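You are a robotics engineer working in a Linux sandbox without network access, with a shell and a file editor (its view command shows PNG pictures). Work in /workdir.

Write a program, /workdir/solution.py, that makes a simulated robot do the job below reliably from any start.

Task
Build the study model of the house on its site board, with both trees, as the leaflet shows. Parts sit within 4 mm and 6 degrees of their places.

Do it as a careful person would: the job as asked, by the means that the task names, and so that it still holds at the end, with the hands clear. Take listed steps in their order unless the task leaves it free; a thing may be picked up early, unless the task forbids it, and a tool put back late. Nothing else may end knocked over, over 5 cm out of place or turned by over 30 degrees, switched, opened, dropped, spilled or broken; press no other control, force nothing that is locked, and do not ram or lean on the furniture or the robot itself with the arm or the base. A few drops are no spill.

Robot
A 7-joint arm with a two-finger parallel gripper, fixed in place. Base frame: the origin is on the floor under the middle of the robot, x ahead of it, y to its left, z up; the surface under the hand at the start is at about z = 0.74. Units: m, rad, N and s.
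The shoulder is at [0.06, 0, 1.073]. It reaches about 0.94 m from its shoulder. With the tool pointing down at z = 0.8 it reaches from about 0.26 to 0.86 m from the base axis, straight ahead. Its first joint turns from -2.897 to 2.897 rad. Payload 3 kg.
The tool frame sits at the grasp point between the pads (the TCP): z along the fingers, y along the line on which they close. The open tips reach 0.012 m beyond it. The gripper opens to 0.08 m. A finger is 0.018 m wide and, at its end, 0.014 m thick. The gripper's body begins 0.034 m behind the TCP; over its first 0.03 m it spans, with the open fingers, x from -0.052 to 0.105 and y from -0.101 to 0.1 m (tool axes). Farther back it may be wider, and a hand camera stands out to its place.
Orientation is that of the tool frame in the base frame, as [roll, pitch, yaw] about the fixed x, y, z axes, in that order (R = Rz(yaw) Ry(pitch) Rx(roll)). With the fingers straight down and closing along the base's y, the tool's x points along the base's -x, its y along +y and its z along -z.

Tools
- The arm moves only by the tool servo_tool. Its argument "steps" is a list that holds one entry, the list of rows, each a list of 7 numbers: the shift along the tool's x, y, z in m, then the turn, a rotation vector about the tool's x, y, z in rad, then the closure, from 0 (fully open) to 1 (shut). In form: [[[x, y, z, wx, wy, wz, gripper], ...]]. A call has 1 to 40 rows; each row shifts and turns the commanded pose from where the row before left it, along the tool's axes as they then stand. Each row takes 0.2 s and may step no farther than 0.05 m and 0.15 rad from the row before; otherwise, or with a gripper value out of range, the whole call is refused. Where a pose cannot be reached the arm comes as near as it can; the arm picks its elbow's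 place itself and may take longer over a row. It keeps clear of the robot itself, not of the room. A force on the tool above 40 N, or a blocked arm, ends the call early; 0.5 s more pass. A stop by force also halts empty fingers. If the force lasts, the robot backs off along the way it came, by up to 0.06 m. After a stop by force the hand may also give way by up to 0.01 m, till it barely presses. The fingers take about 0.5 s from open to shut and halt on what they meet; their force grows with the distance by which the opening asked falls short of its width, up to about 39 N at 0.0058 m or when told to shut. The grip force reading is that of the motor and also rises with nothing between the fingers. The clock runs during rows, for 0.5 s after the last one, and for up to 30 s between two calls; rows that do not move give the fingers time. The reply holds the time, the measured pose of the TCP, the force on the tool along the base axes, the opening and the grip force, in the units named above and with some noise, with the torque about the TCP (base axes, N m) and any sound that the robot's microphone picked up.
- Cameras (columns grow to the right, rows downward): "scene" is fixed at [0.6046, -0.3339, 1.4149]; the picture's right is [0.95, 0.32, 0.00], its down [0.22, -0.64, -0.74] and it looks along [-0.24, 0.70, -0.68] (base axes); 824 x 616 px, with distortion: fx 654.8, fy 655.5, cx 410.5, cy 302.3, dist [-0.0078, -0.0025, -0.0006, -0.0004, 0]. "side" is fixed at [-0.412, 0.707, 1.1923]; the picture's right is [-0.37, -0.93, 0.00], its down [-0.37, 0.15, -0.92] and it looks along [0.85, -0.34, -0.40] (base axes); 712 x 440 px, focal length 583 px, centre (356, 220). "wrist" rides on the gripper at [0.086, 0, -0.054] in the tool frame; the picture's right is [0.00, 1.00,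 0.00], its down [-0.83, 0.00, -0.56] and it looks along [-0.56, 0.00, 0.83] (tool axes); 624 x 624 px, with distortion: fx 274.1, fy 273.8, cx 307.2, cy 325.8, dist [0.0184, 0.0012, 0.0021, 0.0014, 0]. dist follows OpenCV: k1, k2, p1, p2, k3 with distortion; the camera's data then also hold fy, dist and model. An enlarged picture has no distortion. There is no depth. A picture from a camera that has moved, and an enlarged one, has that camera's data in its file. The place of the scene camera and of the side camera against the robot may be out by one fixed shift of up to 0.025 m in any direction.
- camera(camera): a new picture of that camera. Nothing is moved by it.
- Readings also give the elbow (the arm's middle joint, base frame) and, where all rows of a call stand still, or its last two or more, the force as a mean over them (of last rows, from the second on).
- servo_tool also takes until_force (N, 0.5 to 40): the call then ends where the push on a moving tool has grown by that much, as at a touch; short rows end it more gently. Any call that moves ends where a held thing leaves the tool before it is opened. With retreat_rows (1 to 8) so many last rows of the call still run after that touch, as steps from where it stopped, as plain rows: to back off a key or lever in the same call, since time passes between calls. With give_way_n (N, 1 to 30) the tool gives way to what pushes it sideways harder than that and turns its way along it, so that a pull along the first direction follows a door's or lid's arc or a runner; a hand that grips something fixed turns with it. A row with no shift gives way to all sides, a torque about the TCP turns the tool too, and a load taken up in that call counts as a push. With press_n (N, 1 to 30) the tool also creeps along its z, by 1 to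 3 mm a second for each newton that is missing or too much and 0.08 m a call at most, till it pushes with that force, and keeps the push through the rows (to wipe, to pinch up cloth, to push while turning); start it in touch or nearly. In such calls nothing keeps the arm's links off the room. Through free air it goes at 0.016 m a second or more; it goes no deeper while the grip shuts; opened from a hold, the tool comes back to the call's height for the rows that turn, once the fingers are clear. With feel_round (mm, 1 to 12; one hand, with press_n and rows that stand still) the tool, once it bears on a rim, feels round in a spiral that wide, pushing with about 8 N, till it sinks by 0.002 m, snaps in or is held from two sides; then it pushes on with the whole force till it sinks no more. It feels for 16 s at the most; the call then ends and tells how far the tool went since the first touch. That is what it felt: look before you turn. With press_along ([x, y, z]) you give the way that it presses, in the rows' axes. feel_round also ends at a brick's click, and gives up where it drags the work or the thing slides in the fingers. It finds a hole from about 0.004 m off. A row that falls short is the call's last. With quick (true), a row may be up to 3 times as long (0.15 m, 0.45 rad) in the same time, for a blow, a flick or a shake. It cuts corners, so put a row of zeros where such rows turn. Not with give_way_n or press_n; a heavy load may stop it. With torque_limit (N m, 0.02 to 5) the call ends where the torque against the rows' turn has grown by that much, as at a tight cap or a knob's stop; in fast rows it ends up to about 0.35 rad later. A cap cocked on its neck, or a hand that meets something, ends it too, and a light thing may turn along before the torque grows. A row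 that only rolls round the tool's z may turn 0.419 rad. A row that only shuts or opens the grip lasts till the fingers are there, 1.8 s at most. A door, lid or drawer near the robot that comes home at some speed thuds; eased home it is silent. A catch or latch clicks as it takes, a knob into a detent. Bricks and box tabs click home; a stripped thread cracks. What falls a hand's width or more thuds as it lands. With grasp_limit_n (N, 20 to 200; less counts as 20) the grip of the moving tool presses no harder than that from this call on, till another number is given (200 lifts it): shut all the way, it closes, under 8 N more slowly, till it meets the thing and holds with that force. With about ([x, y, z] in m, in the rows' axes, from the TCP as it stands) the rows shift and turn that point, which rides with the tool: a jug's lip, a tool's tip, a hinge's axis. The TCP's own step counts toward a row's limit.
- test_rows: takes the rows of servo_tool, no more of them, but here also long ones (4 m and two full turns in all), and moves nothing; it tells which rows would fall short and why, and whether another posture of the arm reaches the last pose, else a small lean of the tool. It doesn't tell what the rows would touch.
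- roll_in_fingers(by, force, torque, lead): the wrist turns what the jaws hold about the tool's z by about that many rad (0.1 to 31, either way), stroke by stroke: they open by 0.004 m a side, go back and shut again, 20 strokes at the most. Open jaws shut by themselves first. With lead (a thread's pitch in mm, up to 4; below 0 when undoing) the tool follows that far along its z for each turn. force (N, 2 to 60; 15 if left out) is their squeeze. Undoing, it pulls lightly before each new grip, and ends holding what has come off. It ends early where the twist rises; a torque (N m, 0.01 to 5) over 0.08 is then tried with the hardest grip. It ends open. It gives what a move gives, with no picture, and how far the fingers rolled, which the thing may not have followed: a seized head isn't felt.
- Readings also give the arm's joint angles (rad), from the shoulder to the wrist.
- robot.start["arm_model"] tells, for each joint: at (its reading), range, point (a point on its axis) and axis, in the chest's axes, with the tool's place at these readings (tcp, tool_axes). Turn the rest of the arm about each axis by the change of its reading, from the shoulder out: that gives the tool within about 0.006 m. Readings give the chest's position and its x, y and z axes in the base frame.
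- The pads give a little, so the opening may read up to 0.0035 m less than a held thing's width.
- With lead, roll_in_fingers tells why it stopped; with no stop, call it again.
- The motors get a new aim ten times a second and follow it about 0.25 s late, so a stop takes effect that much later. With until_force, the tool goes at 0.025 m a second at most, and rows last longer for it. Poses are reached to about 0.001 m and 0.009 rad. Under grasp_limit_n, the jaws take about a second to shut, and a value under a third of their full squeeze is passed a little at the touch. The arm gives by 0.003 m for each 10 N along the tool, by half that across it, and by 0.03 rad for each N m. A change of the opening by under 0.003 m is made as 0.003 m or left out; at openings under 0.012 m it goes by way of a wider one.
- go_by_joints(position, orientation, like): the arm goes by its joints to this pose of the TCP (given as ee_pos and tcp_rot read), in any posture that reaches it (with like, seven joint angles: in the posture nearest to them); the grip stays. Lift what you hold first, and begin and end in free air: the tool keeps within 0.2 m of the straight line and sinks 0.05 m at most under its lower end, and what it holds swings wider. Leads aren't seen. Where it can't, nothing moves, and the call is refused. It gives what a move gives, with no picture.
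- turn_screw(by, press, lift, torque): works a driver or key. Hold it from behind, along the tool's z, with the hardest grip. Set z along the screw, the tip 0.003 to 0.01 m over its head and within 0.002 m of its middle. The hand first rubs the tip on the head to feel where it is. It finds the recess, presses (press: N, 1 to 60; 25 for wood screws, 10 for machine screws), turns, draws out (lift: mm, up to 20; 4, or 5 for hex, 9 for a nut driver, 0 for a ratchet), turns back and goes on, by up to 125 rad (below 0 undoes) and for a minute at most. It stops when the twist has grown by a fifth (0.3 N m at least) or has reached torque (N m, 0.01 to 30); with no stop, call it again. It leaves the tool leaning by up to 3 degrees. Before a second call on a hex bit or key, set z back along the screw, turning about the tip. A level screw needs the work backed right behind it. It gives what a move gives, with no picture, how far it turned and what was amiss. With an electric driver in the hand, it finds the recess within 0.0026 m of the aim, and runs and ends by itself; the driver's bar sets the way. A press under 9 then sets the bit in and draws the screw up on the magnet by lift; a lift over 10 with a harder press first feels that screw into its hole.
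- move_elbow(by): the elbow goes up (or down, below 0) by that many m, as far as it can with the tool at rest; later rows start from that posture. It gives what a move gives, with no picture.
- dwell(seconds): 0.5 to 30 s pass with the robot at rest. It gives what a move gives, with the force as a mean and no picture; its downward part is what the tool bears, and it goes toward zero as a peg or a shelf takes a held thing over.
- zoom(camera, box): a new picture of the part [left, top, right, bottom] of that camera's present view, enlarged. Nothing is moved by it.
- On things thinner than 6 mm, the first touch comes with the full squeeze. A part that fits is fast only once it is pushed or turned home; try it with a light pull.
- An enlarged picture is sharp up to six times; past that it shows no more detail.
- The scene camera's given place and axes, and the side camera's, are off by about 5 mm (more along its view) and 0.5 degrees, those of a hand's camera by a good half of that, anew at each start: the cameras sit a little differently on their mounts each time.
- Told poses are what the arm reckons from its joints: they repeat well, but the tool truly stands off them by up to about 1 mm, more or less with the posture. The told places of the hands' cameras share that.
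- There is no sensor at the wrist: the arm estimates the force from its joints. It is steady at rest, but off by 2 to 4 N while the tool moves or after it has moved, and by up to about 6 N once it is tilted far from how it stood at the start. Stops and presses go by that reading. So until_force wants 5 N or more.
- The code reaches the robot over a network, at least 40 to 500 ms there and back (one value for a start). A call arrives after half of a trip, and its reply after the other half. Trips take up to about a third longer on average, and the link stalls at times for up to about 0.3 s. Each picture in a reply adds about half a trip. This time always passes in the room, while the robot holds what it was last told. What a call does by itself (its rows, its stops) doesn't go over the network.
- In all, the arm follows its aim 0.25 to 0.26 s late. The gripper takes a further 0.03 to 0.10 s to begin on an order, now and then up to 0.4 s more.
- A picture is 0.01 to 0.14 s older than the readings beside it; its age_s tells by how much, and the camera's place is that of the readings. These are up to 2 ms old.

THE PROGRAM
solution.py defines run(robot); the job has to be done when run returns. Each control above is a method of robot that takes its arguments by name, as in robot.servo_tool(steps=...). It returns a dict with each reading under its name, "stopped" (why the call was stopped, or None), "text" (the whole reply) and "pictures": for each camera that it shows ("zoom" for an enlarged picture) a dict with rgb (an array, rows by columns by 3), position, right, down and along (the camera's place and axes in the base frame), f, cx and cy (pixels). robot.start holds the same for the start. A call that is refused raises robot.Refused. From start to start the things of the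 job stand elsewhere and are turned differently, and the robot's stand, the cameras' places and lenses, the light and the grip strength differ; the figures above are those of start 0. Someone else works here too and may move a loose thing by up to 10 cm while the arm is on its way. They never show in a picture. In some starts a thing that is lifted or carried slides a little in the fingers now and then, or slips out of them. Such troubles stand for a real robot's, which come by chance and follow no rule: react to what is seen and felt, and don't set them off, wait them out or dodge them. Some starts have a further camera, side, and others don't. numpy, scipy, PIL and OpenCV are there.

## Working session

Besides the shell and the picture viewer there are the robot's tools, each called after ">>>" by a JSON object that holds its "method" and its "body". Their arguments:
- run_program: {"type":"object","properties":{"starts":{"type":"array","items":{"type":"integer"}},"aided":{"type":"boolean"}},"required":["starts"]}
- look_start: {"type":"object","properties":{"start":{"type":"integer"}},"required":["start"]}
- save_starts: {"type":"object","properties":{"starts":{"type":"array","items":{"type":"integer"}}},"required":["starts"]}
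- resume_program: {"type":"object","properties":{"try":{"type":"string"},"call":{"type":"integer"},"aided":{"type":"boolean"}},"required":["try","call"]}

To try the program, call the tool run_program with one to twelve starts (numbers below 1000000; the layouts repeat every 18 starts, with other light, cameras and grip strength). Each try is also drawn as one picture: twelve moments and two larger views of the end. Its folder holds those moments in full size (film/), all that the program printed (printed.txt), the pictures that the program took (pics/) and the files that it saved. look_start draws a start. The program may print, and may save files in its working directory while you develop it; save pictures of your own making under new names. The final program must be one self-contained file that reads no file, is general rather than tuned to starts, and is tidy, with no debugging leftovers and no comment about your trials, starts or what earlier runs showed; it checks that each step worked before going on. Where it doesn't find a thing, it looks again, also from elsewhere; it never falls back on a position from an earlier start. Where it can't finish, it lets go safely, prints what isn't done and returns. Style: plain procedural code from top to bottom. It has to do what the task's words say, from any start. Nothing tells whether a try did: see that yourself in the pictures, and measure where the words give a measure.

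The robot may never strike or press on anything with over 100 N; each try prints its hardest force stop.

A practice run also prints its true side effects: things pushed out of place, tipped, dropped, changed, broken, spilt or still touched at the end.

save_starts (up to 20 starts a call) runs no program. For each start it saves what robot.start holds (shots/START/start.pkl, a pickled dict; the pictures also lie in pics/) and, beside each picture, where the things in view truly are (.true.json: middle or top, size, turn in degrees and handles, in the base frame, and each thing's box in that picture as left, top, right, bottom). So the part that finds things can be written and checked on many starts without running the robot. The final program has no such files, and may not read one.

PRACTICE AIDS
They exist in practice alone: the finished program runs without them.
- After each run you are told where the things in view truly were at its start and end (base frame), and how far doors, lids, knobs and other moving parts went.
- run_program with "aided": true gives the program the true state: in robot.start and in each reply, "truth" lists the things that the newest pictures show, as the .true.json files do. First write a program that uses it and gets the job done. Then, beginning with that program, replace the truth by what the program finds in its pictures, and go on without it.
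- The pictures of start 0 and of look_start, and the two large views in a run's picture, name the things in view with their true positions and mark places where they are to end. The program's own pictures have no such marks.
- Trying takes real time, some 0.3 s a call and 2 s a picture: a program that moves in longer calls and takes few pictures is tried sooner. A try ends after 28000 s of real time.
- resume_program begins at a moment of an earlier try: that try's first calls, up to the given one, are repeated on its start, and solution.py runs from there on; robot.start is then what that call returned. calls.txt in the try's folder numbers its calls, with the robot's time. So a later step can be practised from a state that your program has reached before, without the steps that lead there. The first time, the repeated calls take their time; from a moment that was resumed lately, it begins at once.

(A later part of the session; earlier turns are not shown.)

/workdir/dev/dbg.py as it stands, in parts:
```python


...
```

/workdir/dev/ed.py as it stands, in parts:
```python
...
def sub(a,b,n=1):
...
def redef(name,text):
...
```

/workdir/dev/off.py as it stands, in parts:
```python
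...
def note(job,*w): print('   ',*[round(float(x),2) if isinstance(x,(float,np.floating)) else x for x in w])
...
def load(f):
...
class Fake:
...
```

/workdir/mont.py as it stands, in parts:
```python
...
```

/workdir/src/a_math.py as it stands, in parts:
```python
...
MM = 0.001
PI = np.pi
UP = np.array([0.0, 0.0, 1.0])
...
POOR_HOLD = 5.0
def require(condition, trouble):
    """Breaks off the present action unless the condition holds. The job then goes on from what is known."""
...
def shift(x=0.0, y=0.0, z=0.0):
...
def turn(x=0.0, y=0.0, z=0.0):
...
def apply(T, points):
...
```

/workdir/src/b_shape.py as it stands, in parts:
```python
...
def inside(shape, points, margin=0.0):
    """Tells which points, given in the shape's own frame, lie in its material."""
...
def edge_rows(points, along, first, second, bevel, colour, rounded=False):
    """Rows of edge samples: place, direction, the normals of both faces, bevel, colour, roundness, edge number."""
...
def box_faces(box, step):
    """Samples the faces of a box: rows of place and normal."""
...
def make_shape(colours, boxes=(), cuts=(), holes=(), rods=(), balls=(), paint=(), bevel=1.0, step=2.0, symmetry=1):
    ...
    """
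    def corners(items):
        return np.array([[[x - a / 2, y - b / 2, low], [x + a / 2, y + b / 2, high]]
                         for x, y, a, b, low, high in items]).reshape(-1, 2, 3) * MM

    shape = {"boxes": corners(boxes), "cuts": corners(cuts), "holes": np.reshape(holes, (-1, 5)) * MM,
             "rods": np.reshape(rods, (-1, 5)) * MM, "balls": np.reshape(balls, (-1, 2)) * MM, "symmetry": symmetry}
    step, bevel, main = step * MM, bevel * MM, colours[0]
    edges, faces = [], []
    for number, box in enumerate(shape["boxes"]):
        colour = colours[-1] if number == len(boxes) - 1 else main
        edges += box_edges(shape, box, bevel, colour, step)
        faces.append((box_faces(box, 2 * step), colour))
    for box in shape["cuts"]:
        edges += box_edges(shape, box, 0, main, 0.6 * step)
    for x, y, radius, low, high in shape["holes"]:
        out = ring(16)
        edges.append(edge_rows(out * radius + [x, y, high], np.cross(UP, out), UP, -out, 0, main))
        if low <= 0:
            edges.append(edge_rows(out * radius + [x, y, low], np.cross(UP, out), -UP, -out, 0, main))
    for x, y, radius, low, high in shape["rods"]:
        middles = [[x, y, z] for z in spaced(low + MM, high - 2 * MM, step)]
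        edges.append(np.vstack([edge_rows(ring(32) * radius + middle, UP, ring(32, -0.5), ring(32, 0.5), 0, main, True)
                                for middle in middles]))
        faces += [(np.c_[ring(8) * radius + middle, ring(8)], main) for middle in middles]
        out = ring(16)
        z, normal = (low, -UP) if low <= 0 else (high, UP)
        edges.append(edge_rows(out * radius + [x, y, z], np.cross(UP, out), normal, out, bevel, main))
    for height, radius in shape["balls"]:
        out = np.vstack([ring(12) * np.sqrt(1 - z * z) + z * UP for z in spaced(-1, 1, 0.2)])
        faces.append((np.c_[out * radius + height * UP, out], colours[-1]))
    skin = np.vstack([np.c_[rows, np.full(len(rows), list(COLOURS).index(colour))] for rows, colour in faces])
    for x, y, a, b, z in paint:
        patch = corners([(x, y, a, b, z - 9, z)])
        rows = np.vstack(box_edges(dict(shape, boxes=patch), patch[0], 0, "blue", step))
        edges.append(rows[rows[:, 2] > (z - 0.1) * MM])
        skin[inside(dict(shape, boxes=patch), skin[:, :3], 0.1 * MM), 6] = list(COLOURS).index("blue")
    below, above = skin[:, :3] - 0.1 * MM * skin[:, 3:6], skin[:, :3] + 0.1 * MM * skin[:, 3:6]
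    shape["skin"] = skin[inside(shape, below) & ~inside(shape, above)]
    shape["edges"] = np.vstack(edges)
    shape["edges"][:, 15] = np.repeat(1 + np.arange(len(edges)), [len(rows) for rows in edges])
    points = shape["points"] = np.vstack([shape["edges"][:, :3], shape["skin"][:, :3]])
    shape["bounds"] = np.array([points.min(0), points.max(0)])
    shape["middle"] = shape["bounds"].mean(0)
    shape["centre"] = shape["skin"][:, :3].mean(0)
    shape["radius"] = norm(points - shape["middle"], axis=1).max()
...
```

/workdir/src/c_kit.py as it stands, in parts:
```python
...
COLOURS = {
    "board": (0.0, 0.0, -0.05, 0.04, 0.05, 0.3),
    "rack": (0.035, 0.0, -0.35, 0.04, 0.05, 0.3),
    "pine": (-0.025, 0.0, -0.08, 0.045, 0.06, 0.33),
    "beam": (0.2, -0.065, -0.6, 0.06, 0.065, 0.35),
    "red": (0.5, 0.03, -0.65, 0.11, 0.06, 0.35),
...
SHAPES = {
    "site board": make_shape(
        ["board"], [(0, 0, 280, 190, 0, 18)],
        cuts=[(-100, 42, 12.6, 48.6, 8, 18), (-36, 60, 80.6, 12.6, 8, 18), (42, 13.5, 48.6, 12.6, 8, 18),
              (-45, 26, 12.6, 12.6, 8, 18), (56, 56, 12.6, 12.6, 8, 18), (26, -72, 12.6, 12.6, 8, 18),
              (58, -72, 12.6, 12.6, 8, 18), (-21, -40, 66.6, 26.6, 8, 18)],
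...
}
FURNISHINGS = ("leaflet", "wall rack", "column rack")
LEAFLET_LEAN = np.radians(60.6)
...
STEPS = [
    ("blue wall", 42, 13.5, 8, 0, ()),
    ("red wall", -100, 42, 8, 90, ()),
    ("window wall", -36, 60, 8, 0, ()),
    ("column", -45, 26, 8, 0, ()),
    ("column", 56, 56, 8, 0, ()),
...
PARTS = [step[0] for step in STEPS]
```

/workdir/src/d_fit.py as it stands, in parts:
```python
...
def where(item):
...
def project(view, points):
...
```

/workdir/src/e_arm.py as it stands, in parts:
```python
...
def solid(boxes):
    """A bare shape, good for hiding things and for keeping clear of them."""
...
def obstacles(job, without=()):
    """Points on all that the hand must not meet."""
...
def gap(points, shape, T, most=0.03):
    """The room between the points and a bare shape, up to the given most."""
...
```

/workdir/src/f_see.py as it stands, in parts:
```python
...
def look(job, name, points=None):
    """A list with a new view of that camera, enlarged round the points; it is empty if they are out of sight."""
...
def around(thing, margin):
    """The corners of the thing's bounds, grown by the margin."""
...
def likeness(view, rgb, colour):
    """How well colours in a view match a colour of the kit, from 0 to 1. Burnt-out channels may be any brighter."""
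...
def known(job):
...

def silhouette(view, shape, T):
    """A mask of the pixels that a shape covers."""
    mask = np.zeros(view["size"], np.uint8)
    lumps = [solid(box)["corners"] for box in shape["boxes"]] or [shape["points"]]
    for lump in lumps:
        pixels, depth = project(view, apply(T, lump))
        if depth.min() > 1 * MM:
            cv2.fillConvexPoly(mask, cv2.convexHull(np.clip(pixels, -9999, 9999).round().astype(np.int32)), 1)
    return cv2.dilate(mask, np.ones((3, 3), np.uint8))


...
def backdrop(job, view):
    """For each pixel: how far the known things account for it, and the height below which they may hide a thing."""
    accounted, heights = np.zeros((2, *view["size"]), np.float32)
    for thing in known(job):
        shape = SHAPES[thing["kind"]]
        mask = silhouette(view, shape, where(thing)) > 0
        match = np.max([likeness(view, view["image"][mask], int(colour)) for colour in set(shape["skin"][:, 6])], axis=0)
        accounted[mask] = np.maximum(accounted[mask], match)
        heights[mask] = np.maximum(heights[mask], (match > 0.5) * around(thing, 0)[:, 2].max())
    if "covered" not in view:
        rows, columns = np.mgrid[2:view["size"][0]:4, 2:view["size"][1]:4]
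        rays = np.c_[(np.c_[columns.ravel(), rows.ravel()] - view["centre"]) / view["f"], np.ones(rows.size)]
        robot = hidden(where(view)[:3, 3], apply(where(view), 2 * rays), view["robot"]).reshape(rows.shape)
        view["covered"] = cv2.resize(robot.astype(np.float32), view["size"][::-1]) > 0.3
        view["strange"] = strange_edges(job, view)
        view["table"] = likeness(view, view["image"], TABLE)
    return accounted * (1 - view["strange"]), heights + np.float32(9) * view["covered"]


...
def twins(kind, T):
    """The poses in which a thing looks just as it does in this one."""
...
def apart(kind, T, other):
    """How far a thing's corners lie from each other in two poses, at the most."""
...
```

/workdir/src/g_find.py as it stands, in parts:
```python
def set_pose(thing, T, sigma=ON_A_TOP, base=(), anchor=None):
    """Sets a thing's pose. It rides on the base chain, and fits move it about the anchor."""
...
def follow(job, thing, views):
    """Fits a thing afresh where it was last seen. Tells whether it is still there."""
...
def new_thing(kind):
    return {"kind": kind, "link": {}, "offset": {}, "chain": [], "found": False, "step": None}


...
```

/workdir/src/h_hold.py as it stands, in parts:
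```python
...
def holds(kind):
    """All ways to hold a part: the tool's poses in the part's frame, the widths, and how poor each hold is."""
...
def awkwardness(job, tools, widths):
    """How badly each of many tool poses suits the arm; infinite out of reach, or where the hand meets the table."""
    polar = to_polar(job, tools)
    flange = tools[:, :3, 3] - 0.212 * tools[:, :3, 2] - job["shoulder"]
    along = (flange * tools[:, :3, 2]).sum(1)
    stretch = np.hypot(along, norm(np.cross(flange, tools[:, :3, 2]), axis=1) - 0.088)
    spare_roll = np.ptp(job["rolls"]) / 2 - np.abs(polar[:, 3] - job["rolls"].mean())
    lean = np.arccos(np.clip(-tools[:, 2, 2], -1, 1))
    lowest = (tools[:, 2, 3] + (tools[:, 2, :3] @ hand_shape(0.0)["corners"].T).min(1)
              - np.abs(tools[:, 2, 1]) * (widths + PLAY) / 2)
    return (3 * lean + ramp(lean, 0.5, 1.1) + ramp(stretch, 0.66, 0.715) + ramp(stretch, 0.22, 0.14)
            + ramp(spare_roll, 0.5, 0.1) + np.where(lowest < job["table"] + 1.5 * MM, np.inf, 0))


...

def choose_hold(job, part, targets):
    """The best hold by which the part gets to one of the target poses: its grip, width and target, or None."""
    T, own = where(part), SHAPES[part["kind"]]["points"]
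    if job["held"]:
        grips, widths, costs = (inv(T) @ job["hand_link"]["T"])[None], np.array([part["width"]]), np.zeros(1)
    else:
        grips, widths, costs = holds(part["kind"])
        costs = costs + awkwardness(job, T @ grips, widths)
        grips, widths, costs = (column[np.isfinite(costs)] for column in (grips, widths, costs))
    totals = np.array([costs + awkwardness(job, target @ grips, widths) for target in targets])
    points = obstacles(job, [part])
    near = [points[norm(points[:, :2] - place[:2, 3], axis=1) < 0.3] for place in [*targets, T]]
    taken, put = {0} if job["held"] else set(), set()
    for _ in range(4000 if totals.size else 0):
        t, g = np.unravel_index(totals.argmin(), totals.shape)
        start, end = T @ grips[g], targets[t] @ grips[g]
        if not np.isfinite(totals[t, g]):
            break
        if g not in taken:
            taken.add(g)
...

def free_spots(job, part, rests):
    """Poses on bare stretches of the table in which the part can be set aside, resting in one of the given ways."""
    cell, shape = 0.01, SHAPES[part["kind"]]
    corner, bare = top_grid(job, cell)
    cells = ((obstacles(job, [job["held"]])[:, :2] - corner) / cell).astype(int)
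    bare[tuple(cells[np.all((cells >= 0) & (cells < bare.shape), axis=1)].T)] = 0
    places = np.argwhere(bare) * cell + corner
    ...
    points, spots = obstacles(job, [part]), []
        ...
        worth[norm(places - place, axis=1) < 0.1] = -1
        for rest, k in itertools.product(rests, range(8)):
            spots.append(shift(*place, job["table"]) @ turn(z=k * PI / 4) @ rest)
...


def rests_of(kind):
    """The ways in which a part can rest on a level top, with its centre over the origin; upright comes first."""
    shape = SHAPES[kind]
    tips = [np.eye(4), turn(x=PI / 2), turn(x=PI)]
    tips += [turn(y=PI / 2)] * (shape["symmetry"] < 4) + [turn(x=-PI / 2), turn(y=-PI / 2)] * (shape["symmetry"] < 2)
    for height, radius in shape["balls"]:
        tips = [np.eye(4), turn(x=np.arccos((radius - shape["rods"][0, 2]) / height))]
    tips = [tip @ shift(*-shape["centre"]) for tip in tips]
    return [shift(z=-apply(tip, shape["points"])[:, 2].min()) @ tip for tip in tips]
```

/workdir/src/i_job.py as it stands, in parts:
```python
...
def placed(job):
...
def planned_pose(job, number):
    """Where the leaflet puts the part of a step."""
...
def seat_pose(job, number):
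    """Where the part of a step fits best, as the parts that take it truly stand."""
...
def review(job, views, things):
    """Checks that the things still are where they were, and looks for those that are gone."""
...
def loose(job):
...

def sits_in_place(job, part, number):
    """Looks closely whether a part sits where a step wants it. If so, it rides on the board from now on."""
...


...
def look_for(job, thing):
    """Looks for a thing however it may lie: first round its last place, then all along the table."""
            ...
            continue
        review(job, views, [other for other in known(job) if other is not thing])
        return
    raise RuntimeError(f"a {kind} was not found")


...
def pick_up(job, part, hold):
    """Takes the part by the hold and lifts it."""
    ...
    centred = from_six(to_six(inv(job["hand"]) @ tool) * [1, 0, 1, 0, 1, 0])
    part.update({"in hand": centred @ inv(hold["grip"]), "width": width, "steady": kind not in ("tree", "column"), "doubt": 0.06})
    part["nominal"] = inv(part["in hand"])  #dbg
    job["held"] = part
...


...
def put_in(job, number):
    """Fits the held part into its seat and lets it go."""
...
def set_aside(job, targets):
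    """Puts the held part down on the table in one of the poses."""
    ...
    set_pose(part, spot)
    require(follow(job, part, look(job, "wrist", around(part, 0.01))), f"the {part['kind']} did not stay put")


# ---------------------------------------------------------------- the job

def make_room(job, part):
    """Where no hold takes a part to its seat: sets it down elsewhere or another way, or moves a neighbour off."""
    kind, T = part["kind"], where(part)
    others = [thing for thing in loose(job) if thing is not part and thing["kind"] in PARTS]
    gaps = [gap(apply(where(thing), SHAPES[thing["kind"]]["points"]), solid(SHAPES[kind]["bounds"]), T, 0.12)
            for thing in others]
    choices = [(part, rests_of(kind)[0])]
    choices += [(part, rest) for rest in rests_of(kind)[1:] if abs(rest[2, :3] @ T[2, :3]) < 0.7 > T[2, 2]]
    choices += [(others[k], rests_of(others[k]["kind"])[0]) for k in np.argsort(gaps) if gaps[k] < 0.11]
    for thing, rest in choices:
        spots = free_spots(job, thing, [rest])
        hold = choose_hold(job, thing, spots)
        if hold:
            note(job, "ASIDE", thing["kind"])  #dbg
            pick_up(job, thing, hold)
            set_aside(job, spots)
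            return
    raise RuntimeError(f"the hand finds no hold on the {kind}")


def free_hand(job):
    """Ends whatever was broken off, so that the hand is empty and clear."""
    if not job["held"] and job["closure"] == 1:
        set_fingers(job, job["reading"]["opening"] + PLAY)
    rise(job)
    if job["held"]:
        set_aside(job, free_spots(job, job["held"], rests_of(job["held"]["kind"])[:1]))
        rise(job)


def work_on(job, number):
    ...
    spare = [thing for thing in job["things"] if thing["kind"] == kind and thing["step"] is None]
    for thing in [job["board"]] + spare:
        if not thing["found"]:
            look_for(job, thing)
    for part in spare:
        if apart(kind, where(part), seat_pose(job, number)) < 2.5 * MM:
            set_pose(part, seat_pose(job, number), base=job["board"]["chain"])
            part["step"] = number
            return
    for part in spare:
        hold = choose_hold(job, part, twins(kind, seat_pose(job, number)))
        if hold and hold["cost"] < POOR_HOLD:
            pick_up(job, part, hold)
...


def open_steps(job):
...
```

View /workdir/runs/024_start4/film.png

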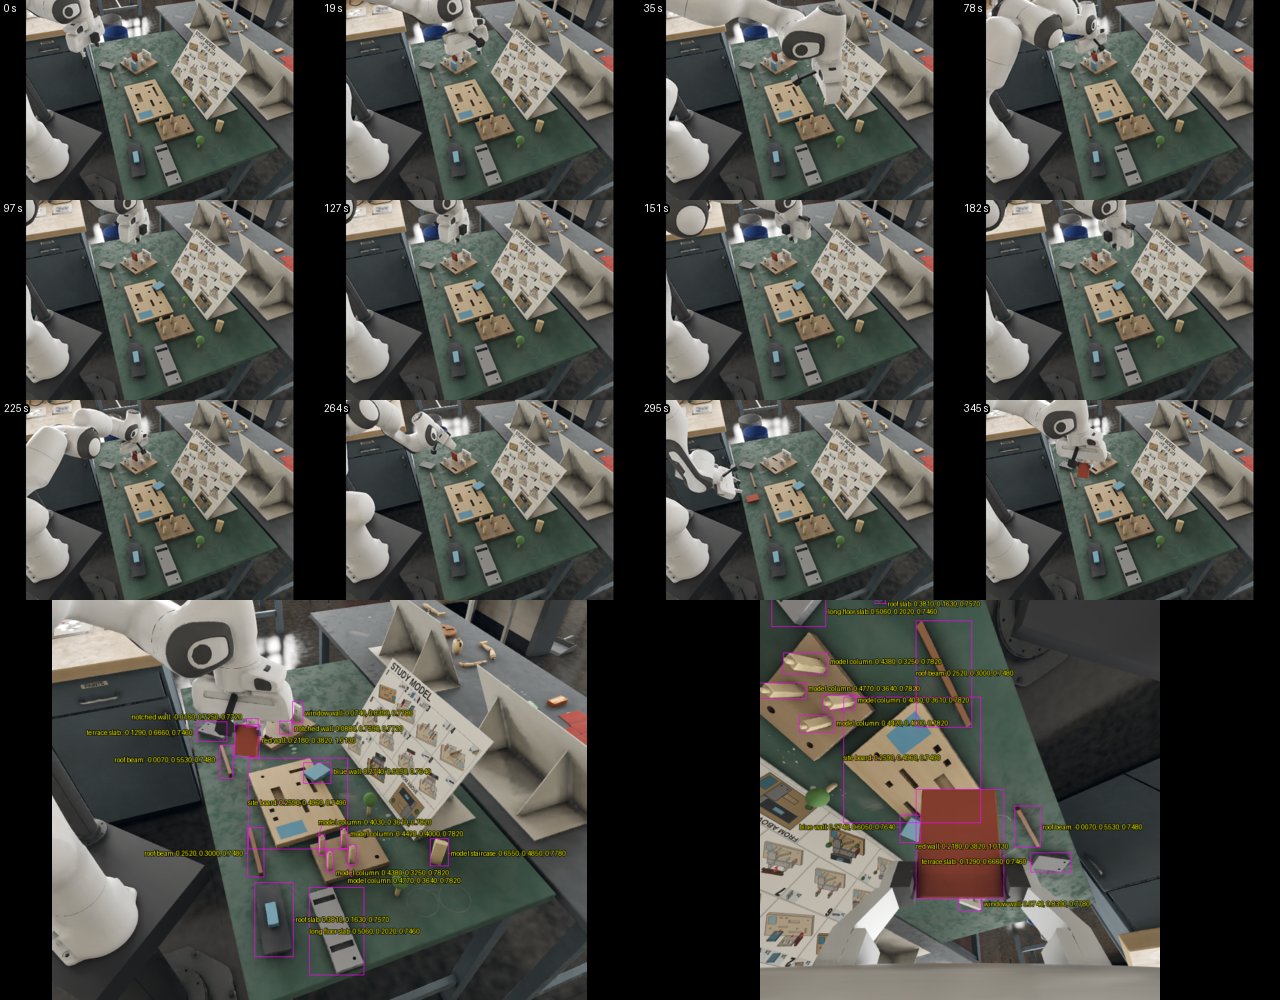

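```bash
cd /workdir && ./lg 024_start2 | cut -c1-250 | grep -E "^#(15[4-6]|16[3-5]|18[7-9]|19[0-9]|2[01][0-9]) " | head -60; cat t17.py; cat v2.py; cat dev/off.py
```

```text
#155 grip [0.95 0.94 0.49..] [0.48 0.04 0.17 -2.33 2.25 -3.85] best [0. 0.43 8.37] TRUE [-0.6 0.2 -0.2]
#155 hold column 1 4 0.21 at [0.05 -0.21 61.77] w 12.0 pick [0.64 -2.69 -0.25 -0.24] put [0.69 -1.72 0. -0.01]
#156 grip [0.92 0.84 0.84] [-0.02 0.06 0.15 -1.88 10.47 -5.75] best [-0.45 -0. 21.44] TRUE [-0.5 -0.1 -0.2]
#156 SETBACK the arm fell short
#156 === step 4 column 5
#156 SETBACK the arm fell short
#156 === step 4 column 6
#156 hold column 1 20 0.15 at [0.06 -0.24 61.48] w 12.0 pick [0.69 -1.72 0. -0.01] put [0.63 -0.85 0. -0.01]
#164 grip [0.95 0.97 0.51..] [-0.18 0.03 0.05 -2.58 0.15 -2.8 ] best [-1.41 1.06 10.36] TRUE [0.2 0.4 0.6]
#164 hold column 1 4 0.21 at [0.08 -0.89 62.27] w 12.0 pick [0.64 -0.15 0. 0. ] put [0.69 -1.72 0. -0.01]
#165 grip [0.94 0.83 0.84] [-1.47 0.08 0.81 -2.11 11.65 -2.34] best [-1.17 0.23 14. ] TRUE [-0.5 0.3 -0.6]
#165 SETBACK the arm fell short
#165 === step 5 column 1
#165 SETBACK the arm fell short
#165 === step 5 column 2
#165 hold column 1 20 0.16 at [0.08 -0.95 62.02] w 12.0 pick [0.69 -1.72 0. -0.01] put [0.63 -0.86 0. -0.01]
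#187 grip [0.93 0.94 0.31..] [-0.47 0.1 0.04 1.5 3.16 -6.06] best [-0.79 0.45 6.89] TRUE [0.3 0.2 0.2]
#187 short: 10 row 8, 9, 10 (row 8: the arm would meet the robot's body; short by 0.025 m and 0.07 rad; no clear posture reaches the last pose from here; it does with the tool turned by [-0.175, 0.0, -0.192] rad abo
#187 hold column 1 19 2.75 at [-10.5 0.07 1.77] w 12.0 pick [0.52 -0.15 -0.01 0.78] put [0.73 1.55 -0.01 -0.8 ]
#188 grip [0.86 0.85 0.86] [-0.83 0.1 0.5 2.44 6.9 -4.12] best [-1.51 0.86 21.4 ] TRUE [1.2 0. -0.2]
#188 lower 3.41 left 0.41 3.4:0.2,0.1,3.0 F2 4.4:0.2,0.1,3.0 F3 5.4:0.3,0.0,3.0 F5
#189 follow column 0.93 [-0.14 -0.69 -0.61 -2.49 -0.04 8.01]
#189 === step 6 column 2
#189 NO HOLD column (4, 2546) 0 0
#189 NO HOLD column (4, 0) 0 0
#189 NO HOLD column (32, 2546) 0 0
#189 hold column 1 1 6.82 at [-0. 10.49 4.79] w 12.0 pick [0.72 -0.03 -0. -0.78] put [0.62 -1.61 -0. 0.79]
#189 ASIDE column
#192 follow column 0.95 [0.66 -0.2 0.1 0.35 -1.52 -4.56]
#192 closed 11.5 16.5 [0.1, 1.3, 1.2] [0.69 0.18 0.43 3.15 3.26 1.56]
#195 grip [0.94 0.96 0.42..] [0.56 0.03 0.04 -0.27 0.82 -2.41] best [0.21 0.38 8.05] TRUE [-0.4 -0.2 0.5]
#195 hold column 1 17 2.68 at [0.01 10.8 5.16] w 12.0 pick [0.64 -2.06 0. -0.78] put [0.48 -0.51 0. 0.78]
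#196 grip [0.98 0.98 0.98] [0.15 0.05 0.46 -0.71 8.09 -2.92] best [-0.31 0.66 19.17] TRUE [0.1 0.3 -0. ]
#196 lower 4.05 left -0.85 4.0:0.0,0.1,4.4 F-1 5.0:-0.1,0.0,4.9 F2 6.1:-0.1,0.0,4.9 F3
#197 follow column 0.98 [0.17 -0.11 -0.26 0.19 -3.42 -0. ]
#197 === step 6 column 3
#197 HOME [-0.16 -0.5 0.79 2.51 0.41 1.03 -0.92] [0.77 -0.35 -0.09 2.53 -0.04 0.96 -0.57]
#197 NO HOLD column (4, 466) 0 0
#197 NO HOLD column (4, 0) 0 0
#197 NO HOLD column (32, 466) 0 0
#197 hold column 1 1 6.89 at [-0. 10.49 4.79] w 12.0 pick [0.48 -0.51 -0. 0.79] put [0.62 -0.07 0. -0.79]
#197 ASIDE column
#200 follow column 0.97 [0.27 0.02 -0.89 0.13 -0.06 0. ]
#200 closed 11.2 26.5 [-0.9, 0.3, -1.0] [0.4 -0.18 0.05 3.91 1.92 -2.31]
#203 grip [0.98 0.98 0.4 ..] [0.29 0.05 0.12 -2.08 0.9 -3.46] best [0.17 0.37 1.36] TRUE [-0.2 -0.4 0.6]
#203 short: 8 row 6, 7, 8 (row 6: the arm would meet the robot's body; short by 0.014 m and 0.07 rad; no clear posture reaches the last pose from here; it does with the tool turned by [-0.192, 0.0, -0.192] rad abou
#203 hold column 1 15 2.65 at [0.02 10.88 4.72] w 12.0 pick [0.52 0.48 -0. 0.79] put [0.73 1.56 -0. -0.78]
#204 grip [0.9 0.9 0.9] [0.1 0.04 0.48 -5.76 1.32 -7.22] best [-0.65 0.82 18.75] TRUE [0.2 -0.7 -0.1]
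#204 lower 4.54 left 0.34 4.0:0.0,0.1,4.0 F1 5.3:0.0,-0.1,4.1 F3 6.5:0.0,-0.2,4.2 F5
#205 follow column 0.85 [-0.46 -1.97 -0.2 -0.26 1.95 16.46]
#205 === step 6 column 4
#205 NO HOLD column (4, 2535) 0 0
#205 NO HOLD column (4, 0) 0 0
#205 NO HOLD column (32, 2535) 0 0
#205 hold column 1 1 6.84 at [-0. 10.49 4.79] w 12.0 pick [0.73 1.56 0. -0.79] put [0.62 -1.61 -0. 0.79]
#205 ASIDE column
#208 follow column 0.82 [0.05 -1.45 0.51 -0.37 0.69 10.25]
#208 closed 11.5 27.2 [0.9, 0.9, 0.5] [-0.51 -0.64 -0.11 3.69 0.78 -3.17]
#208 short: 11 row 7, 8, 9, 10, 11 (row 7: joint 5, 6 at its end (1 is at the shoulder); short by 0.007 m and 0.192 rad; another posture of the arm reaches the last pose)
#208 short: 11 row 7, 8, 9, 10, 11 (row 7: joint 5, 6 at its end (1 is at the shoulder); short by 0.012 m and 0.175 rad; another posture of the arm reaches the last pose)
exec(open('dev/off.py').read())
ims=[]
for a in sys.argv[1:]:
  for f in sorted(glob.glob(f'runs/{a}*lost.pkl')):
    job,V,m=load(f);kind=m['kind'];t=[t for t in job['things'] if t['kind']==kind and not t['found']][0];t0=time.time();print(f)
    middle=m.get('middle',np.array([.25,.404,.77]));G=search_freely(job,kind,V,middle,m.get('radius',.11));t1=time.time()
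    best_fit(job,t,V,m.get('guesses',[])+G,ANYHOW);print('    %.0f+%.0fs'%(t1-t0,time.time()-t1),'centre',apply(where(t),SHAPES[kind]['middle'])*1000,[(x['centre'],x['tilt']) for x in job.get('truth') or [] if kind.split()[0] in x['name'] and norm(x['centre'][:2]-middle[:2])<.12])
    for v in V[1:4:2]:
        e=evidence(v,*backdrop(dict(job,things=[x for x in job['things'] if x is not t]),v),int(SHAPES[kind]['skin'][0,6]))
        p=project(v,middle+m.get('radius',.11)*ring(8))[0];c=tuple((p.min(0)+p.max(0))/2);r=int(np.ptp(p,axis=0).max())
        ims+=[cv2.getRectSubPix(x,(r,r),c) for x in (draw(v,[t] if t['chain'] else [],known(job)+[t]),(np.dstack([e[...,0],e[...,0],e[...,1]*.5+e[...,0]*.5])*255).astype('u1'))]
for i,im in enumerate(ims): cv2.imwrite(f'/tmp/v{i}.png',im)
os.system('python3 mont.py /tmp/o.png 4 370 '+' '.join(f'/tmp/v{i}.png' for i in range(len(ims))))
exec(open('dev/off.py').read())
# usage: v2.py cols run/prefix[:views][@kind] ... ; crops round the kind's nearest thing if given
ims=[]
for a in sys.argv[2:]:
    a,_,kind=a.partition('@');f,_,sel=a.partition(':');raw='r' in sel;sel=sel.replace('r','')
    job,V,m=load(sorted(glob.glob(f'runs/{f}*.pkl'))[0])
    K=[t for t in job['things'] if t['chain']]
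    for i,v in enumerate(V):
        if sel and str(i) not in sel: continue
        k=3 if kind else 1
        im=draw(v,[] if raw else K,k=k)
        if kind:
            t=min([t for t in K if t['kind'].startswith(kind)],key=lambda t:norm(where(t)[:3,3]-job['hand'][:3,3]))
            p=project(v,around(t,.012))[0]*k;c=(p.min(0)+p.max(0))/2;r=np.ptp(p,axis=0).max()/2
            im=cv2.getRectSubPix(im,(int(2*r),int(2*r)),tuple(c))
        ims.append(im)
for i,im in enumerate(ims): cv2.imwrite(f'/tmp/v{i}.png',im)
n=int(sys.argv[1])
os.system('python3 mont.py /tmp/o.png %d %d '%(n,min(700,1500//n))+' '.join(f'/tmp/v{i}.png' for i in range(len(ims))))
import sys,glob,json,os;sys.path[:0]=['/workdir']
from mont import mont
_f=sorted(glob.glob('/workdir/src/*.py'));_f.insert(1,'/workdir/dev/dbg.py')
for _x in _f: exec(compile(open(_x).read(),_x,'exec'))
def note(job,*w): print('   ',*[round(float(x),2) if isinstance(x,(float,np.floating)) else x for x in w])
def dump(*a,**k): pass
KN={'site board':'site board','window wall':'window wall','red wall':'red wall','blue wall':'blue wall','model column':'column','model staircase':'staircase','long floor slab':'long slab','terrace slab':'terrace slab','notched wall':'notched wall','roof beam':'beam','roof slab':'roof'}
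def truth(s):
    th={}
    for f in glob.glob(f'/workdir/shots/{s%18}/pics/*.true.json'):
        for t in json.load(open(f))['things']: th[(t['name'],tuple(t['centre']))]=t
    return [(KN[t['name']],shift(*t['centre'][:2],t['foot_top_z'][0])@turn(z=np.radians(t['yaw']))) for t in th.values()]
def load(f):
    job,views,more=pickle.load(open(f,'rb'))
    for v in views: v['image']=cv2.imdecode(v['image'],1).astype('f4')/255
    job.setdefault("refuted",[]);return job,views,more
def draw(view,things,others=None,k=1):
    im=(view['image'][...,::-1]*255).astype('u1').copy()
    if k>1: im=cv2.resize(im,None,fx=k,fy=k,interpolation=cv2.INTER_CUBIC)
    for t in things:
        l=outline(view,t,others or things)
        for q,c in zip(l['pixels'],l['vague']): cv2.circle(im,tuple((((q+.5)*k-.5)*16).round().astype(int)),13,(255,0,0) if c else (0,0,255),-1,cv2.LINE_AA,4)
    return im
class Fake:
    Refused=ValueError
    def __init__(s,n): s.start=pickle.load(open(f'/workdir/shots/{n}/start.pkl','rb'))
    def zoom(s,camera,box): return {'pictures':{'zoom':s.start['pictures'][camera]}}
    def test_rows(s,steps): return {}
```

```bash
cd /workdir && python3 t17.py 024_start4/028 024_start4/046 2>&1 | cut -c1-250; grep -n "" runs/024_start2/calls.txt | sed -n '1,3p' | cut -c1-300; grep -n "#15[56] " runs/024_start2/log.txt | cut -c1-60
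```

```text
runs/024_start4/028_lost.pkl
    fit blue wall [0.53, 0.53, 0.52] [0.34 0.33 0.33] [279.24 622.23 802.49] up [ 0.02 -0.09 -1.  ]
    2+2s centre [228.03 562.2  872.13] [([0.274, 0.605, 0.764], 90)]
runs/024_start4/046_lost.pkl
    fit blue wall [0.31, 0.31, 0.31] [0.27 0.26 0.23] [304.18 584.45 776.04] up [ 0.08  0.99 -0.07]
    3+2s centre [228.03 562.2  872.13] []
1:1 0.1 s zoom
2:2 0.9 s zoom
3:3 1.6 s test_rows
175: 540 655.8 #155 grip [0.95 0.94 0.49 0.41 0.51 0.47 0.69
176: 540 655.8 #155 hold column 1 4 0.21 at [ 0.05 -0.21 61.
177: 545 661.8 #156 grip [0.92 0.84 0.84] [-0.02  0.06  0.15
178: 547 663.9 #156 SETBACK the arm fell short
179: 547 663.9 #156 === step 4 column 5
180: 548 665.4 #156 SETBACK the arm fell short
181: 548 665.4 #156 === step 4 column 6
182: 549 666.3 #156 hold column 1 20 0.15 at [ 0.06 -0.24 61
```

View /tmp/o.png

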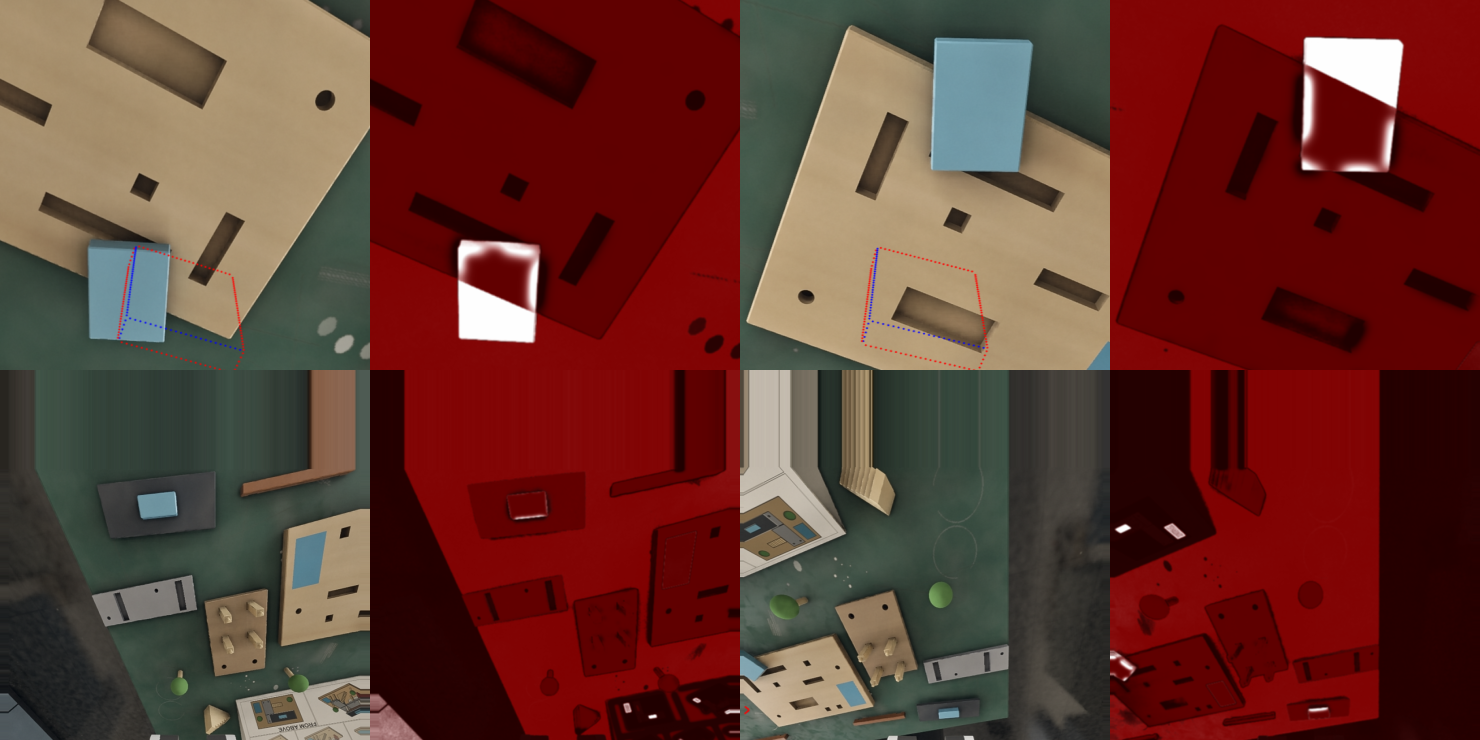

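```bash
cd /workdir && grep -E " 66[0-9]\.[0-9] s" runs/024_start2/calls.txt | cut -c1-400; ls runs/024_start2 | grep -v pkl; ls runs/024_start2/pics | sed -n '305,320p'
```

```text
485 661.8 s servo_tool
486 661.9 s zoom
487 663.9 s servo_tool
488 665.4 s servo_tool
489 666.3 s servo_tool
490 666.5 s test_rows
491 666.8 s test_rows
calls.txt
film
film.png
log.txt
pics
printed.txt
solution.py
514_zoom.json
514_zoom.png
515_zoom.json
515_zoom.png
517_zoom.json
517_zoom.png
525_zoom.json
525_zoom.png
526_zoom.json
526_zoom.png
527_zoom.json
527_zoom.png
531_zoom.json
531_zoom.png
538_zoom.json
538_zoom.png
```

```bash
cd /workdir && cat > /tmp/p.py <<'EOF'
def run(robot):
    print(robot.start["text"])
    for z in (0.0,-0.01,-0.02):
        r=robot.servo_tool(steps=[[[0,0,z,0,0,0,1]]]);print(r["ee_pos"],r["tcp_rot"],r["contact_force"],r["joint angles"],r["stopped"])
    robot.camera(camera="side");robot.camera(camera="scene");robot.camera(camera="wrist")
EOF
cp /tmp/p.py solution.py; cat runs/024_start2/pics/486_zoom.json
```

```text
{"position": [-0.0726, 0.6213, 1.5272], "right": [-0.3478, -0.9376, 0.0], "down": [-0.7009, 0.26, -0.6641], "along": [0.6227, -0.231, -0.7476], "f": 553.2, "cx": 409.9, "cy": 300.3, "age_s": 0.031}
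```

>>> {"method": "resume_program", "body": {"try": "024_start2", "call": 487}}

```text
start 2: the program ran to its end; ended at 667 s after 6 calls; force stops 0; side effects: am column3 is still touched; picture: runs/025_start2/film.png
truly, at the start (base frame, m): site board middle [0.548, 0.39, 0.749], turned -47.0 degrees; window wall middle [0.41, 0.666, 0.778], turned -62.0 degrees; red wall middle [0.328, 0.67, 0.778], turned -62.0 degrees; blue wall middle [0.306, 0.563, 0.778], turned -62.0 degrees; model column middle [0.688, 0.209, 0.782], turned -48.0 degrees; model column middle [0.721, 0.172, 0.782], turned -48.0 degrees; model column middle [0.729, 0.246, 0.782], turned -48.0 degrees; model column middle [0.762, 0.209, 0.782], turned -48.0 degrees; model staircase middle [0.906, 0.205, 0.778], turned 103.0 degrees; long floor slab middle [0.687, 0.076, 0.746], turned -40.0 degrees; terrace slab middle [0.213, 0.486, 0.746], turned -92.0 degrees; notched wall middle [0.368, 0.596, 0.772], turned -62.0 degrees; notched wall middle [0.266, 0.637, 0.772], turned -62.0 degrees; roof beam middle [0.385, 0.301, 0.748], turned -86.0 degrees; roof beam middle [0.532, 0.168, 0.748], turned -3.0 degrees; roof slab middle [0.625, 0.014, 0.757], turned 142.0 degrees
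truly, at the end (base frame, m): site board middle [0.548, 0.39, 0.749], turned -47.0 degrees; window wall middle [0.567, 0.458, 0.78], turned -47.0 degrees; red wall middle [0.51, 0.492, 0.78], turned 43.0 degrees; blue wall middle [0.586, 0.369, 0.78], turned 133.0 degrees; model column middle [0.536, 0.441, 0.784], turned -48.0 degrees; model column middle [0.667, 0.439, 0.746], turned 118.0 degrees; model column middle [0.588, 0.405, 0.764], turned 61.0 degrees; model column middle [0.627, 0.388, 0.829], turned 133.0 degrees; model staircase middle [0.906, 0.205, 0.778], turned 103.0 degrees; long floor slab middle [0.687, 0.076, 0.746], turned -40.0 degrees; terrace slab middle [0.213, 0.486, 0.746], turned -92.0 degrees; notched wall middle [0.368, 0.596, 0.772], turned -62.0 degrees; notched wall middle [0.266, 0.637, 0.772], turned -62.0 degrees; roof beam middle [0.385, 0.301, 0.748], turned -86.0 degrees; roof beam middle [0.532, 0.168, 0.748], turned -3.0 degrees; roof slab middle [0.625, 0.014, 0.757], turned 142.0 degrees
time_s: 663.9
ee_pos: [0.6291, 0.3877, 0.8309]
tcp_rot: [-3.136, 0.005, -0.824]
contact_force: [0.3, -0.7, 12.2]
wrist_torque: [0.18, -0.25, 0.33]
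opening: 0.0115
gripper_force: 27.3
joint angles: [0.276, 0.775, 0.377, 1.623, -0.354, 0.808, -1.518]
elbow: [0.3169, 0.104, 1.2451]
joints allow a turn about the tool's z of: [4.189, -2.443]
chest position: [-0.0001, -0.0001, 1.0729]
chest axes: [[1.0, 0.0, 0.0003], [0.0, 1.0, 0.0002], [-0.0003, -0.0002, 1.0]]
[0.63, 0.3876, 0.8307] [-3.135, 0.003, -0.823] [1.7, -1.3, 11.2] [0.276, 0.775, 0.375, 1.625, -0.358, 0.805, -1.517] None
[0.6275, 0.3872, 0.8341] [-3.14, 0.007, -0.823] [-0.1, 1.0, -1.7] [0.272, 0.764, 0.38, 1.632, -0.351, 0.813, -1.518] None
[0.6274, 0.3875, 0.8538] [-3.14, 0.007, -0.823] [-0.4, 0.8, -1.0] [0.264, 0.73, 0.393, 1.637, -0.339, 0.843, -1.525] None
```

```bash
cd /workdir && cp -r src src_bak4 && cat > /tmp/e.py <<'EOF'
exec(open('/workdir/dev/ed.py').read())
redef('silhouette','''def silhouette(view, lumps):
    """A mask of the pixels that convex lumps of points cover."""
    mask = np.zeros(view["size"], np.uint8)
    for lump in lumps:
        pixels, depth = project(view, lump)
        if depth.min() > 1 * MM:
            cv2.fillConvexPoly(mask, cv2.convexHull(np.clip(pixels, -9999, 9999).round().astype(np.int32)), 1)
    return cv2.dilate(mask, np.ones((3, 3), np.uint8)) > 0
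''')
sub('''        shape = SHAPES[thing["kind"]]
        mask = silhouette(view, shape, where(thing)) > 0
        match = np.max([likeness(view, view["image"][mask], int(colour)) for colour in set(shape["skin"][:, 6])], axis=0)
        accounted[mask] = np.maximum(accounted[mask], match)
        heights[mask] = np.maximum(heights[mask], (match > 0.5) * around(thing, 0)[:, 2].max())
''','''        for colour, lumps in SHAPES[thing["kind"]]["lumps"].items():
            mask = silhouette(view, [apply(where(thing), lump) for lump in lumps])
            match = likeness(view, view["image"][mask], list(COLOURS).index(colour))
            accounted[mask] = np.maximum(accounted[mask], match)
            heights[mask] = np.maximum(heights[mask], (match > 0.5) * around(thing, 0)[:, 2].max())
''')
sub('''    edges, faces = [], []
    for number, box''','''    edges, faces, lumps = [], [], shape.setdefault("lumps", {})
    for number, box''')
sub('''        faces.append((box_faces(box, 2 * step), colour))
''','''        faces.append((box_faces(box, 2 * step), colour))
        lumps.setdefault(colour, []).append(list(itertools.product(*box.T)))
''')
sub('''        edges.append(edge_rows(out * radius + [x, y, z], np.cross(UP, out), normal, out, bevel, main))
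''','''        edges.append(edge_rows(out * radius + [x, y, z], np.cross(UP, out), normal, out, bevel, main))
        lumps.setdefault(main, []).append(np.vstack([out * radius + [x, y, z] for z in (low, high)]))
''')
sub('''        faces.append((np.c_[out * radius + height * UP, out], colours[-1]))
''','''        faces.append((np.c_[out * radius + height * UP, out], colours[-1]))
        lumps[colours[-1]] = [out * radius + height * UP]
''')
sub('''        edges.append(rows[rows[:, 2] > (z - 0.1) * MM])
''','''        edges.append(rows[rows[:, 2] > (z - 0.1) * MM])
        lumps["blue"] = [edges[-1][:, :3]]
''')
sub('''np.where(lowest < job["table"] + 1.5 * MM, np.inf, 0))''','''np.where(lowest < job["table"] + (-MM if job["held"] else 1.5 * MM), np.inf, 0))''')
sub('''def choose_hold(job, part, targets):
    """The best hold by which the part gets to one of the target poses: its grip, width and target, or None."""
    T, own = where(part), SHAPES[part["kind"]]["points"]
''','''def prospects(job, kind, targets):
    """For each target pose, how awkward the further moves between them would be until the part stands upright."""
    values = np.array([0.0 if T[2, 2] > 0.9 else 99.0 for T in targets])
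    if values.any():
        grips, widths, costs = holds(kind)
        table = np.array([awkwardness(dict(job, held=None), T @ grips, widths) for T in targets])
        for _ in range(3):
            values = np.minimum(values, 2 + (table + costs + (table + values[:, None]).min(0)).min(1))
    return values


def choose_hold(job, part, targets, without=()):
    """The best hold by which the part gets to one of the target poses: its grip, width and target, or None."""
    T, own = where(part), SHAPES[part["kind"]]["points"][:0 if job["held"] else None]
''')
sub('''    totals = np.array([costs + awkwardness(job, target @ grips, widths) for target in targets])
    points = obstacles(job, [part])
''','''    totals = np.array([costs + awkwardness(job, target @ grips, widths) + later
                       for target, later in zip(targets, prospects(job, part["kind"], targets))])
    points = obstacles(job, [part, *without])
''')
sub('''def free_spots(job, part, rests):
    """Poses on bare stretches of the table in which the part can be set aside, resting in one of the given ways."""''','''def free_spots(job, part):
    """Poses on bare stretches of the table in which the part can be set aside."""''')
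sub('itertools.product(rests, range(8))','itertools.product(rests_of(part["kind"]), range(8))')
redef('rests_of','''def rests_of(kind):
    """The ways in which a part rests safely on a level top, with its centre over the origin."""
    shape, rests = SHAPES[kind], []
    tips = [np.eye(4), turn(x=PI / 2), turn(x=PI)]
    tips += [turn(y=PI / 2)] * (shape["symmetry"] < 4) + [turn(x=-PI / 2), turn(y=-PI / 2)] * (shape["symmetry"] < 2)
    for height, radius in shape["balls"]:
        tips = [np.eye(4), turn(x=np.arccos((radius - shape["rods"][0, 2]) / height))]
    for tip in tips @ shift(*-shape["centre"]):
        points = apply(tip, shape["points"])
        depth = -points[:, 2].min()
        sole = points[points[:, 2] < MM - depth, :2]
        if len(shape["balls"]) or min(*sole.max(0), *-sole.min(0)) > 0.1 * depth:
            rests.append(shift(z=depth) @ tip)
    return rests
''')
redef('make_room','''def make_room(job, part):
    """Where no good hold takes a part to its seat: sets it aside, or else a neighbour that keeps the hand from it."""
    level = max((STEPS[thing["step"]][3] for thing in placed(job)), default=0)
    others = [thing for thing in known(job) if thing is not part and thing["kind"] in PARTS
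              and (thing["step"] is None or STEPS[thing["step"]][3] == level)]
    bounds = solid(SHAPES[part["kind"]]["bounds"])
    others.sort(key=lambda thing: gap(apply(where(thing), SHAPES[thing["kind"]]["points"]), bounds, where(part), 0.2))
    groups = [group for count in range(4) for group in itertools.combinations(others[:5], count)]
    for group in sorted(groups, key=lambda group: sum(thing["step"] is not None for thing in group)):
        if group and not choose_hold(job, part, free_spots(job, part), group):
            continue
        for thing in group or [part]:
            spots = free_spots(job, thing)
            hold = choose_hold(job, thing, spots)
            if hold:
                note(job, "ASIDE", thing["kind"])  #dbg
                thing["step"] = None
                pick_up(job, thing, hold)
                set_aside(job, spots)
                return
    part["found"] = False
    job["refuted"].append((part["kind"], where(part)))
    raise RuntimeError(f"the hand finds no hold on the {part['kind']}")
''')
sub('''free_spots(job, job["held"], rests_of(job["held"]["kind"])[:1])''','''free_spots(job, job["held"])''')
sub('''    for thing in [job["board"]] + spare:
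        if not thing["found"]:
            look_for(job, thing)
''','''    for thing in [job["board"]] + spare + [thing for thing in job["things"] if over_board(job, thing)]:
        if not thing["found"]:
            look_for(job, thing)
''')
sub('''    for part in spare:
        hold = choose_hold(job, part, twins(kind, seat_pose(job, number)))
        if hold and hold["cost"] < POOR_HOLD:
            pick_up(job, part, hold)
            put_in(job, number)
            return
    make_room(job, spare[0])
''','''    seats = [(PARTS[later], planned_pose(job, later)) for later in open_steps(job)]
    strays = [thing for thing in loose(job) if over_board(job, thing)
              and all(apart(kind, where(thing), T) > 4 * MM for kind, T in seats[1:] if kind == thing["kind"])]
    for part in strays or spare:
        hold = part["kind"] == kind and len(strays) < 2 and choose_hold(job, part, twins(kind, seat_pose(job, number)))
        if hold and (hold["cost"] < POOR_HOLD or part["stood aside"]):
            pick_up(job, part, hold)
            put_in(job, number)
            return
    make_room(job, max(strays or spare[:1], key=lambda thing: around(thing, 0)[:, 2].mean()))
''')
sub('''def sits_in_place(''','''def over_board(job, thing):
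    """Tells whether a part was last seen on or over the site board."""
    local = apply(inv(where(job["board"])) @ where(thing), SHAPES[thing["kind"]]["points"])
    return thing["kind"] in PARTS and inside(SHAPES["site board"], local * [1, 1, 0], 1 * MM).any()


def sits_in_place(''')
sub('''    require(follow(job, part, look(job, "wrist", around(part, 0.01))), f"the {part['kind']} did not stay put")
''','''    require(follow(job, part, look(job, "wrist", around(part, 0.01))), f"the {part['kind']} did not stay put")
    part["stood aside"] = spot[2, 2] > 0.9
''')
sub('''"steady": kind not in ("tree", "column"), "doubt": 0.06})''','''"steady": kind not in ("tree", "column"),
                 "doubt": 0.06, "stood aside": False})''')
sub('''"found": False, "step": None}''','''"found": False, "step": None, "stood aside": False}''')
sub('''        review(job, views, [other for other in known(job) if other is not thing])
        return
''','''        if kind in PLAIN and guesses:
            ends = [where(thing), where(thing) @ shift(*2 * SHAPES[kind]["middle"]) @ turn(x=PI)]
            set_pose(thing, min(ends, key=lambda T: norm(T[:2, 3] - guesses[0][:2, 3]) + 2 * T[2, 3]))
        review(job, views, [other for other in known(job) if other is not thing])
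        return
''')
sub('''FURNISHINGS = (''','''PLAIN = ("red wall", "blue wall")
FURNISHINGS = (''')
EOF
python3 /tmp/e.py && cat > t19.py <<'EOF'
exec(open('dev/off.py').read())
# which rests can be brought upright, by the look-ahead
job,V,m=load(sorted(glob.glob('runs/024_start2/*ready.pkl'))[0]);job['robot']=Fake(2)
for kind in dict.fromkeys(PARTS):
    t=[t for t in job['things'] if t['kind']==kind][0];holds(kind);t0=time.time()
    S=free_spots(job,t);v=prospects(job,kind,S);ups=np.array([T[2,:3].round(1) for T in S])+0
    print(kind,len(holds(kind)[0]),len(S),'%.1fs'%(time.time()-t0),[(tuple(u.tolist()),round(v[(ups==u).all(1)].min(),1),round(v[(ups==u).all(1)].max(),1)) for u in np.unique(ups,axis=0)])
EOF
python3 t19.py | sed 's/np.float64//g'; python3 t17.py 024_start4/028 | cut -c1-200
```

```text
blue wall 21766 128 1.6s [((-1.0, 0.0, 0.0), (8.2), (11.8)), ((0.0, 0.0, -1.0), (16.4), (19.5)), ((0.0, 0.0, 1.0), (0.0), (0.0)), ((0.0, 1.0, 0.0), (9.8), (14.6))]
red wall 21766 128 1.5s [((-1.0, 0.0, 0.0), (8.2), (11.8)), ((0.0, 0.0, -1.0), (16.4), (19.5)), ((0.0, 0.0, 1.0), (0.0), (0.0)), ((0.0, 1.0, 0.0), (9.8), (14.6))]
window wall 14656 128 1.0s [((-1.0, 0.0, 0.0), (8.5), (12.1)), ((0.0, 0.0, -1.0), (17.0), (20.4)), ((0.0, 0.0, 1.0), (0.0), (0.0)), ((0.0, 1.0, 0.0), (18.7), (99.0))]
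column 13268 64 0.4s [((0.0, 0.0, 1.0), (0.0), (0.0)), ((0.0, 1.0, 0.0), (9.1), (99.0))]
staircase 10762 128 0.7s [((-1.0, 0.0, 0.0), (7.6), (11.1)), ((0.0, -1.0, 0.0), (12.6), (19.0)), ((0.0, 0.0, 1.0), (0.0), (0.0)), ((0.0, 1.0, 0.0), (12.6), (18.0))]
long slab 20902 100 1.5s [((0.0, -1.0, 0.0), (99.0), (99.0)), ((0.0, 0.0, -1.0), (99.0), (99.0)), ((0.0, 0.0, 1.0), (0.0), (0.0)), ((0.0, 1.0, 0.0), (99.0), (99.0))]
terrace slab 22098 192 3.8s [((-1.0, 0.0, 0.0), (18.2), (19.2)), ((0.0, -1.0, 0.0), (9.7), (13.3)), ((0.0, 0.0, -1.0), (19.2), (99.0)), ((0.0, 0.0, 1.0), (0.0), (0.0)), ((0.0, 1.0, 0.0), (9.7), (13.2)), ((1.0, 0.0, 0.0), (18.2), (19.2))]
notched wall 24660 128 2.1s [((-1.0, 0.0, 0.0), (7.9), (12.0)), ((0.0, 0.0, -1.0), (16.0), (19.9)), ((0.0, 0.0, 1.0), (0.0), (0.0)), ((0.0, 1.0, 0.0), (10.0), (15.2))]
beam 18596 84 0.8s [((0.0, 0.0, -1.0), (99.0), (99.0)), ((0.0, 0.0, 1.0), (0.0), (0.0)), ((0.0, 1.0, 0.0), (99.0), (99.0))]
roof 19762 72 0.7s [((0.0, 0.0, -1.0), (99.0), (99.0)), ((0.0, 0.0, 1.0), (0.0), (0.0)), ((0.0, 1.0, 0.0), (10.5), (13.9))]
tree 2304 64 0.1s [((0.0, 0.0, 1.0), (0.0), (0.0)), ((0.0, 1.0, 0.2), (6.2), (10.2))]
runs/024_start4/028_lost.pkl
    fit blue wall [0.72, 0.71, 0.71] [0.99 0.98 0.98] [262.96 574.93 764.  ] up [-0.  1.  0.]
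    2+1s centre [274.19 604.89 764.12] [([0.274, 0.605, 0.764], 90)]
```

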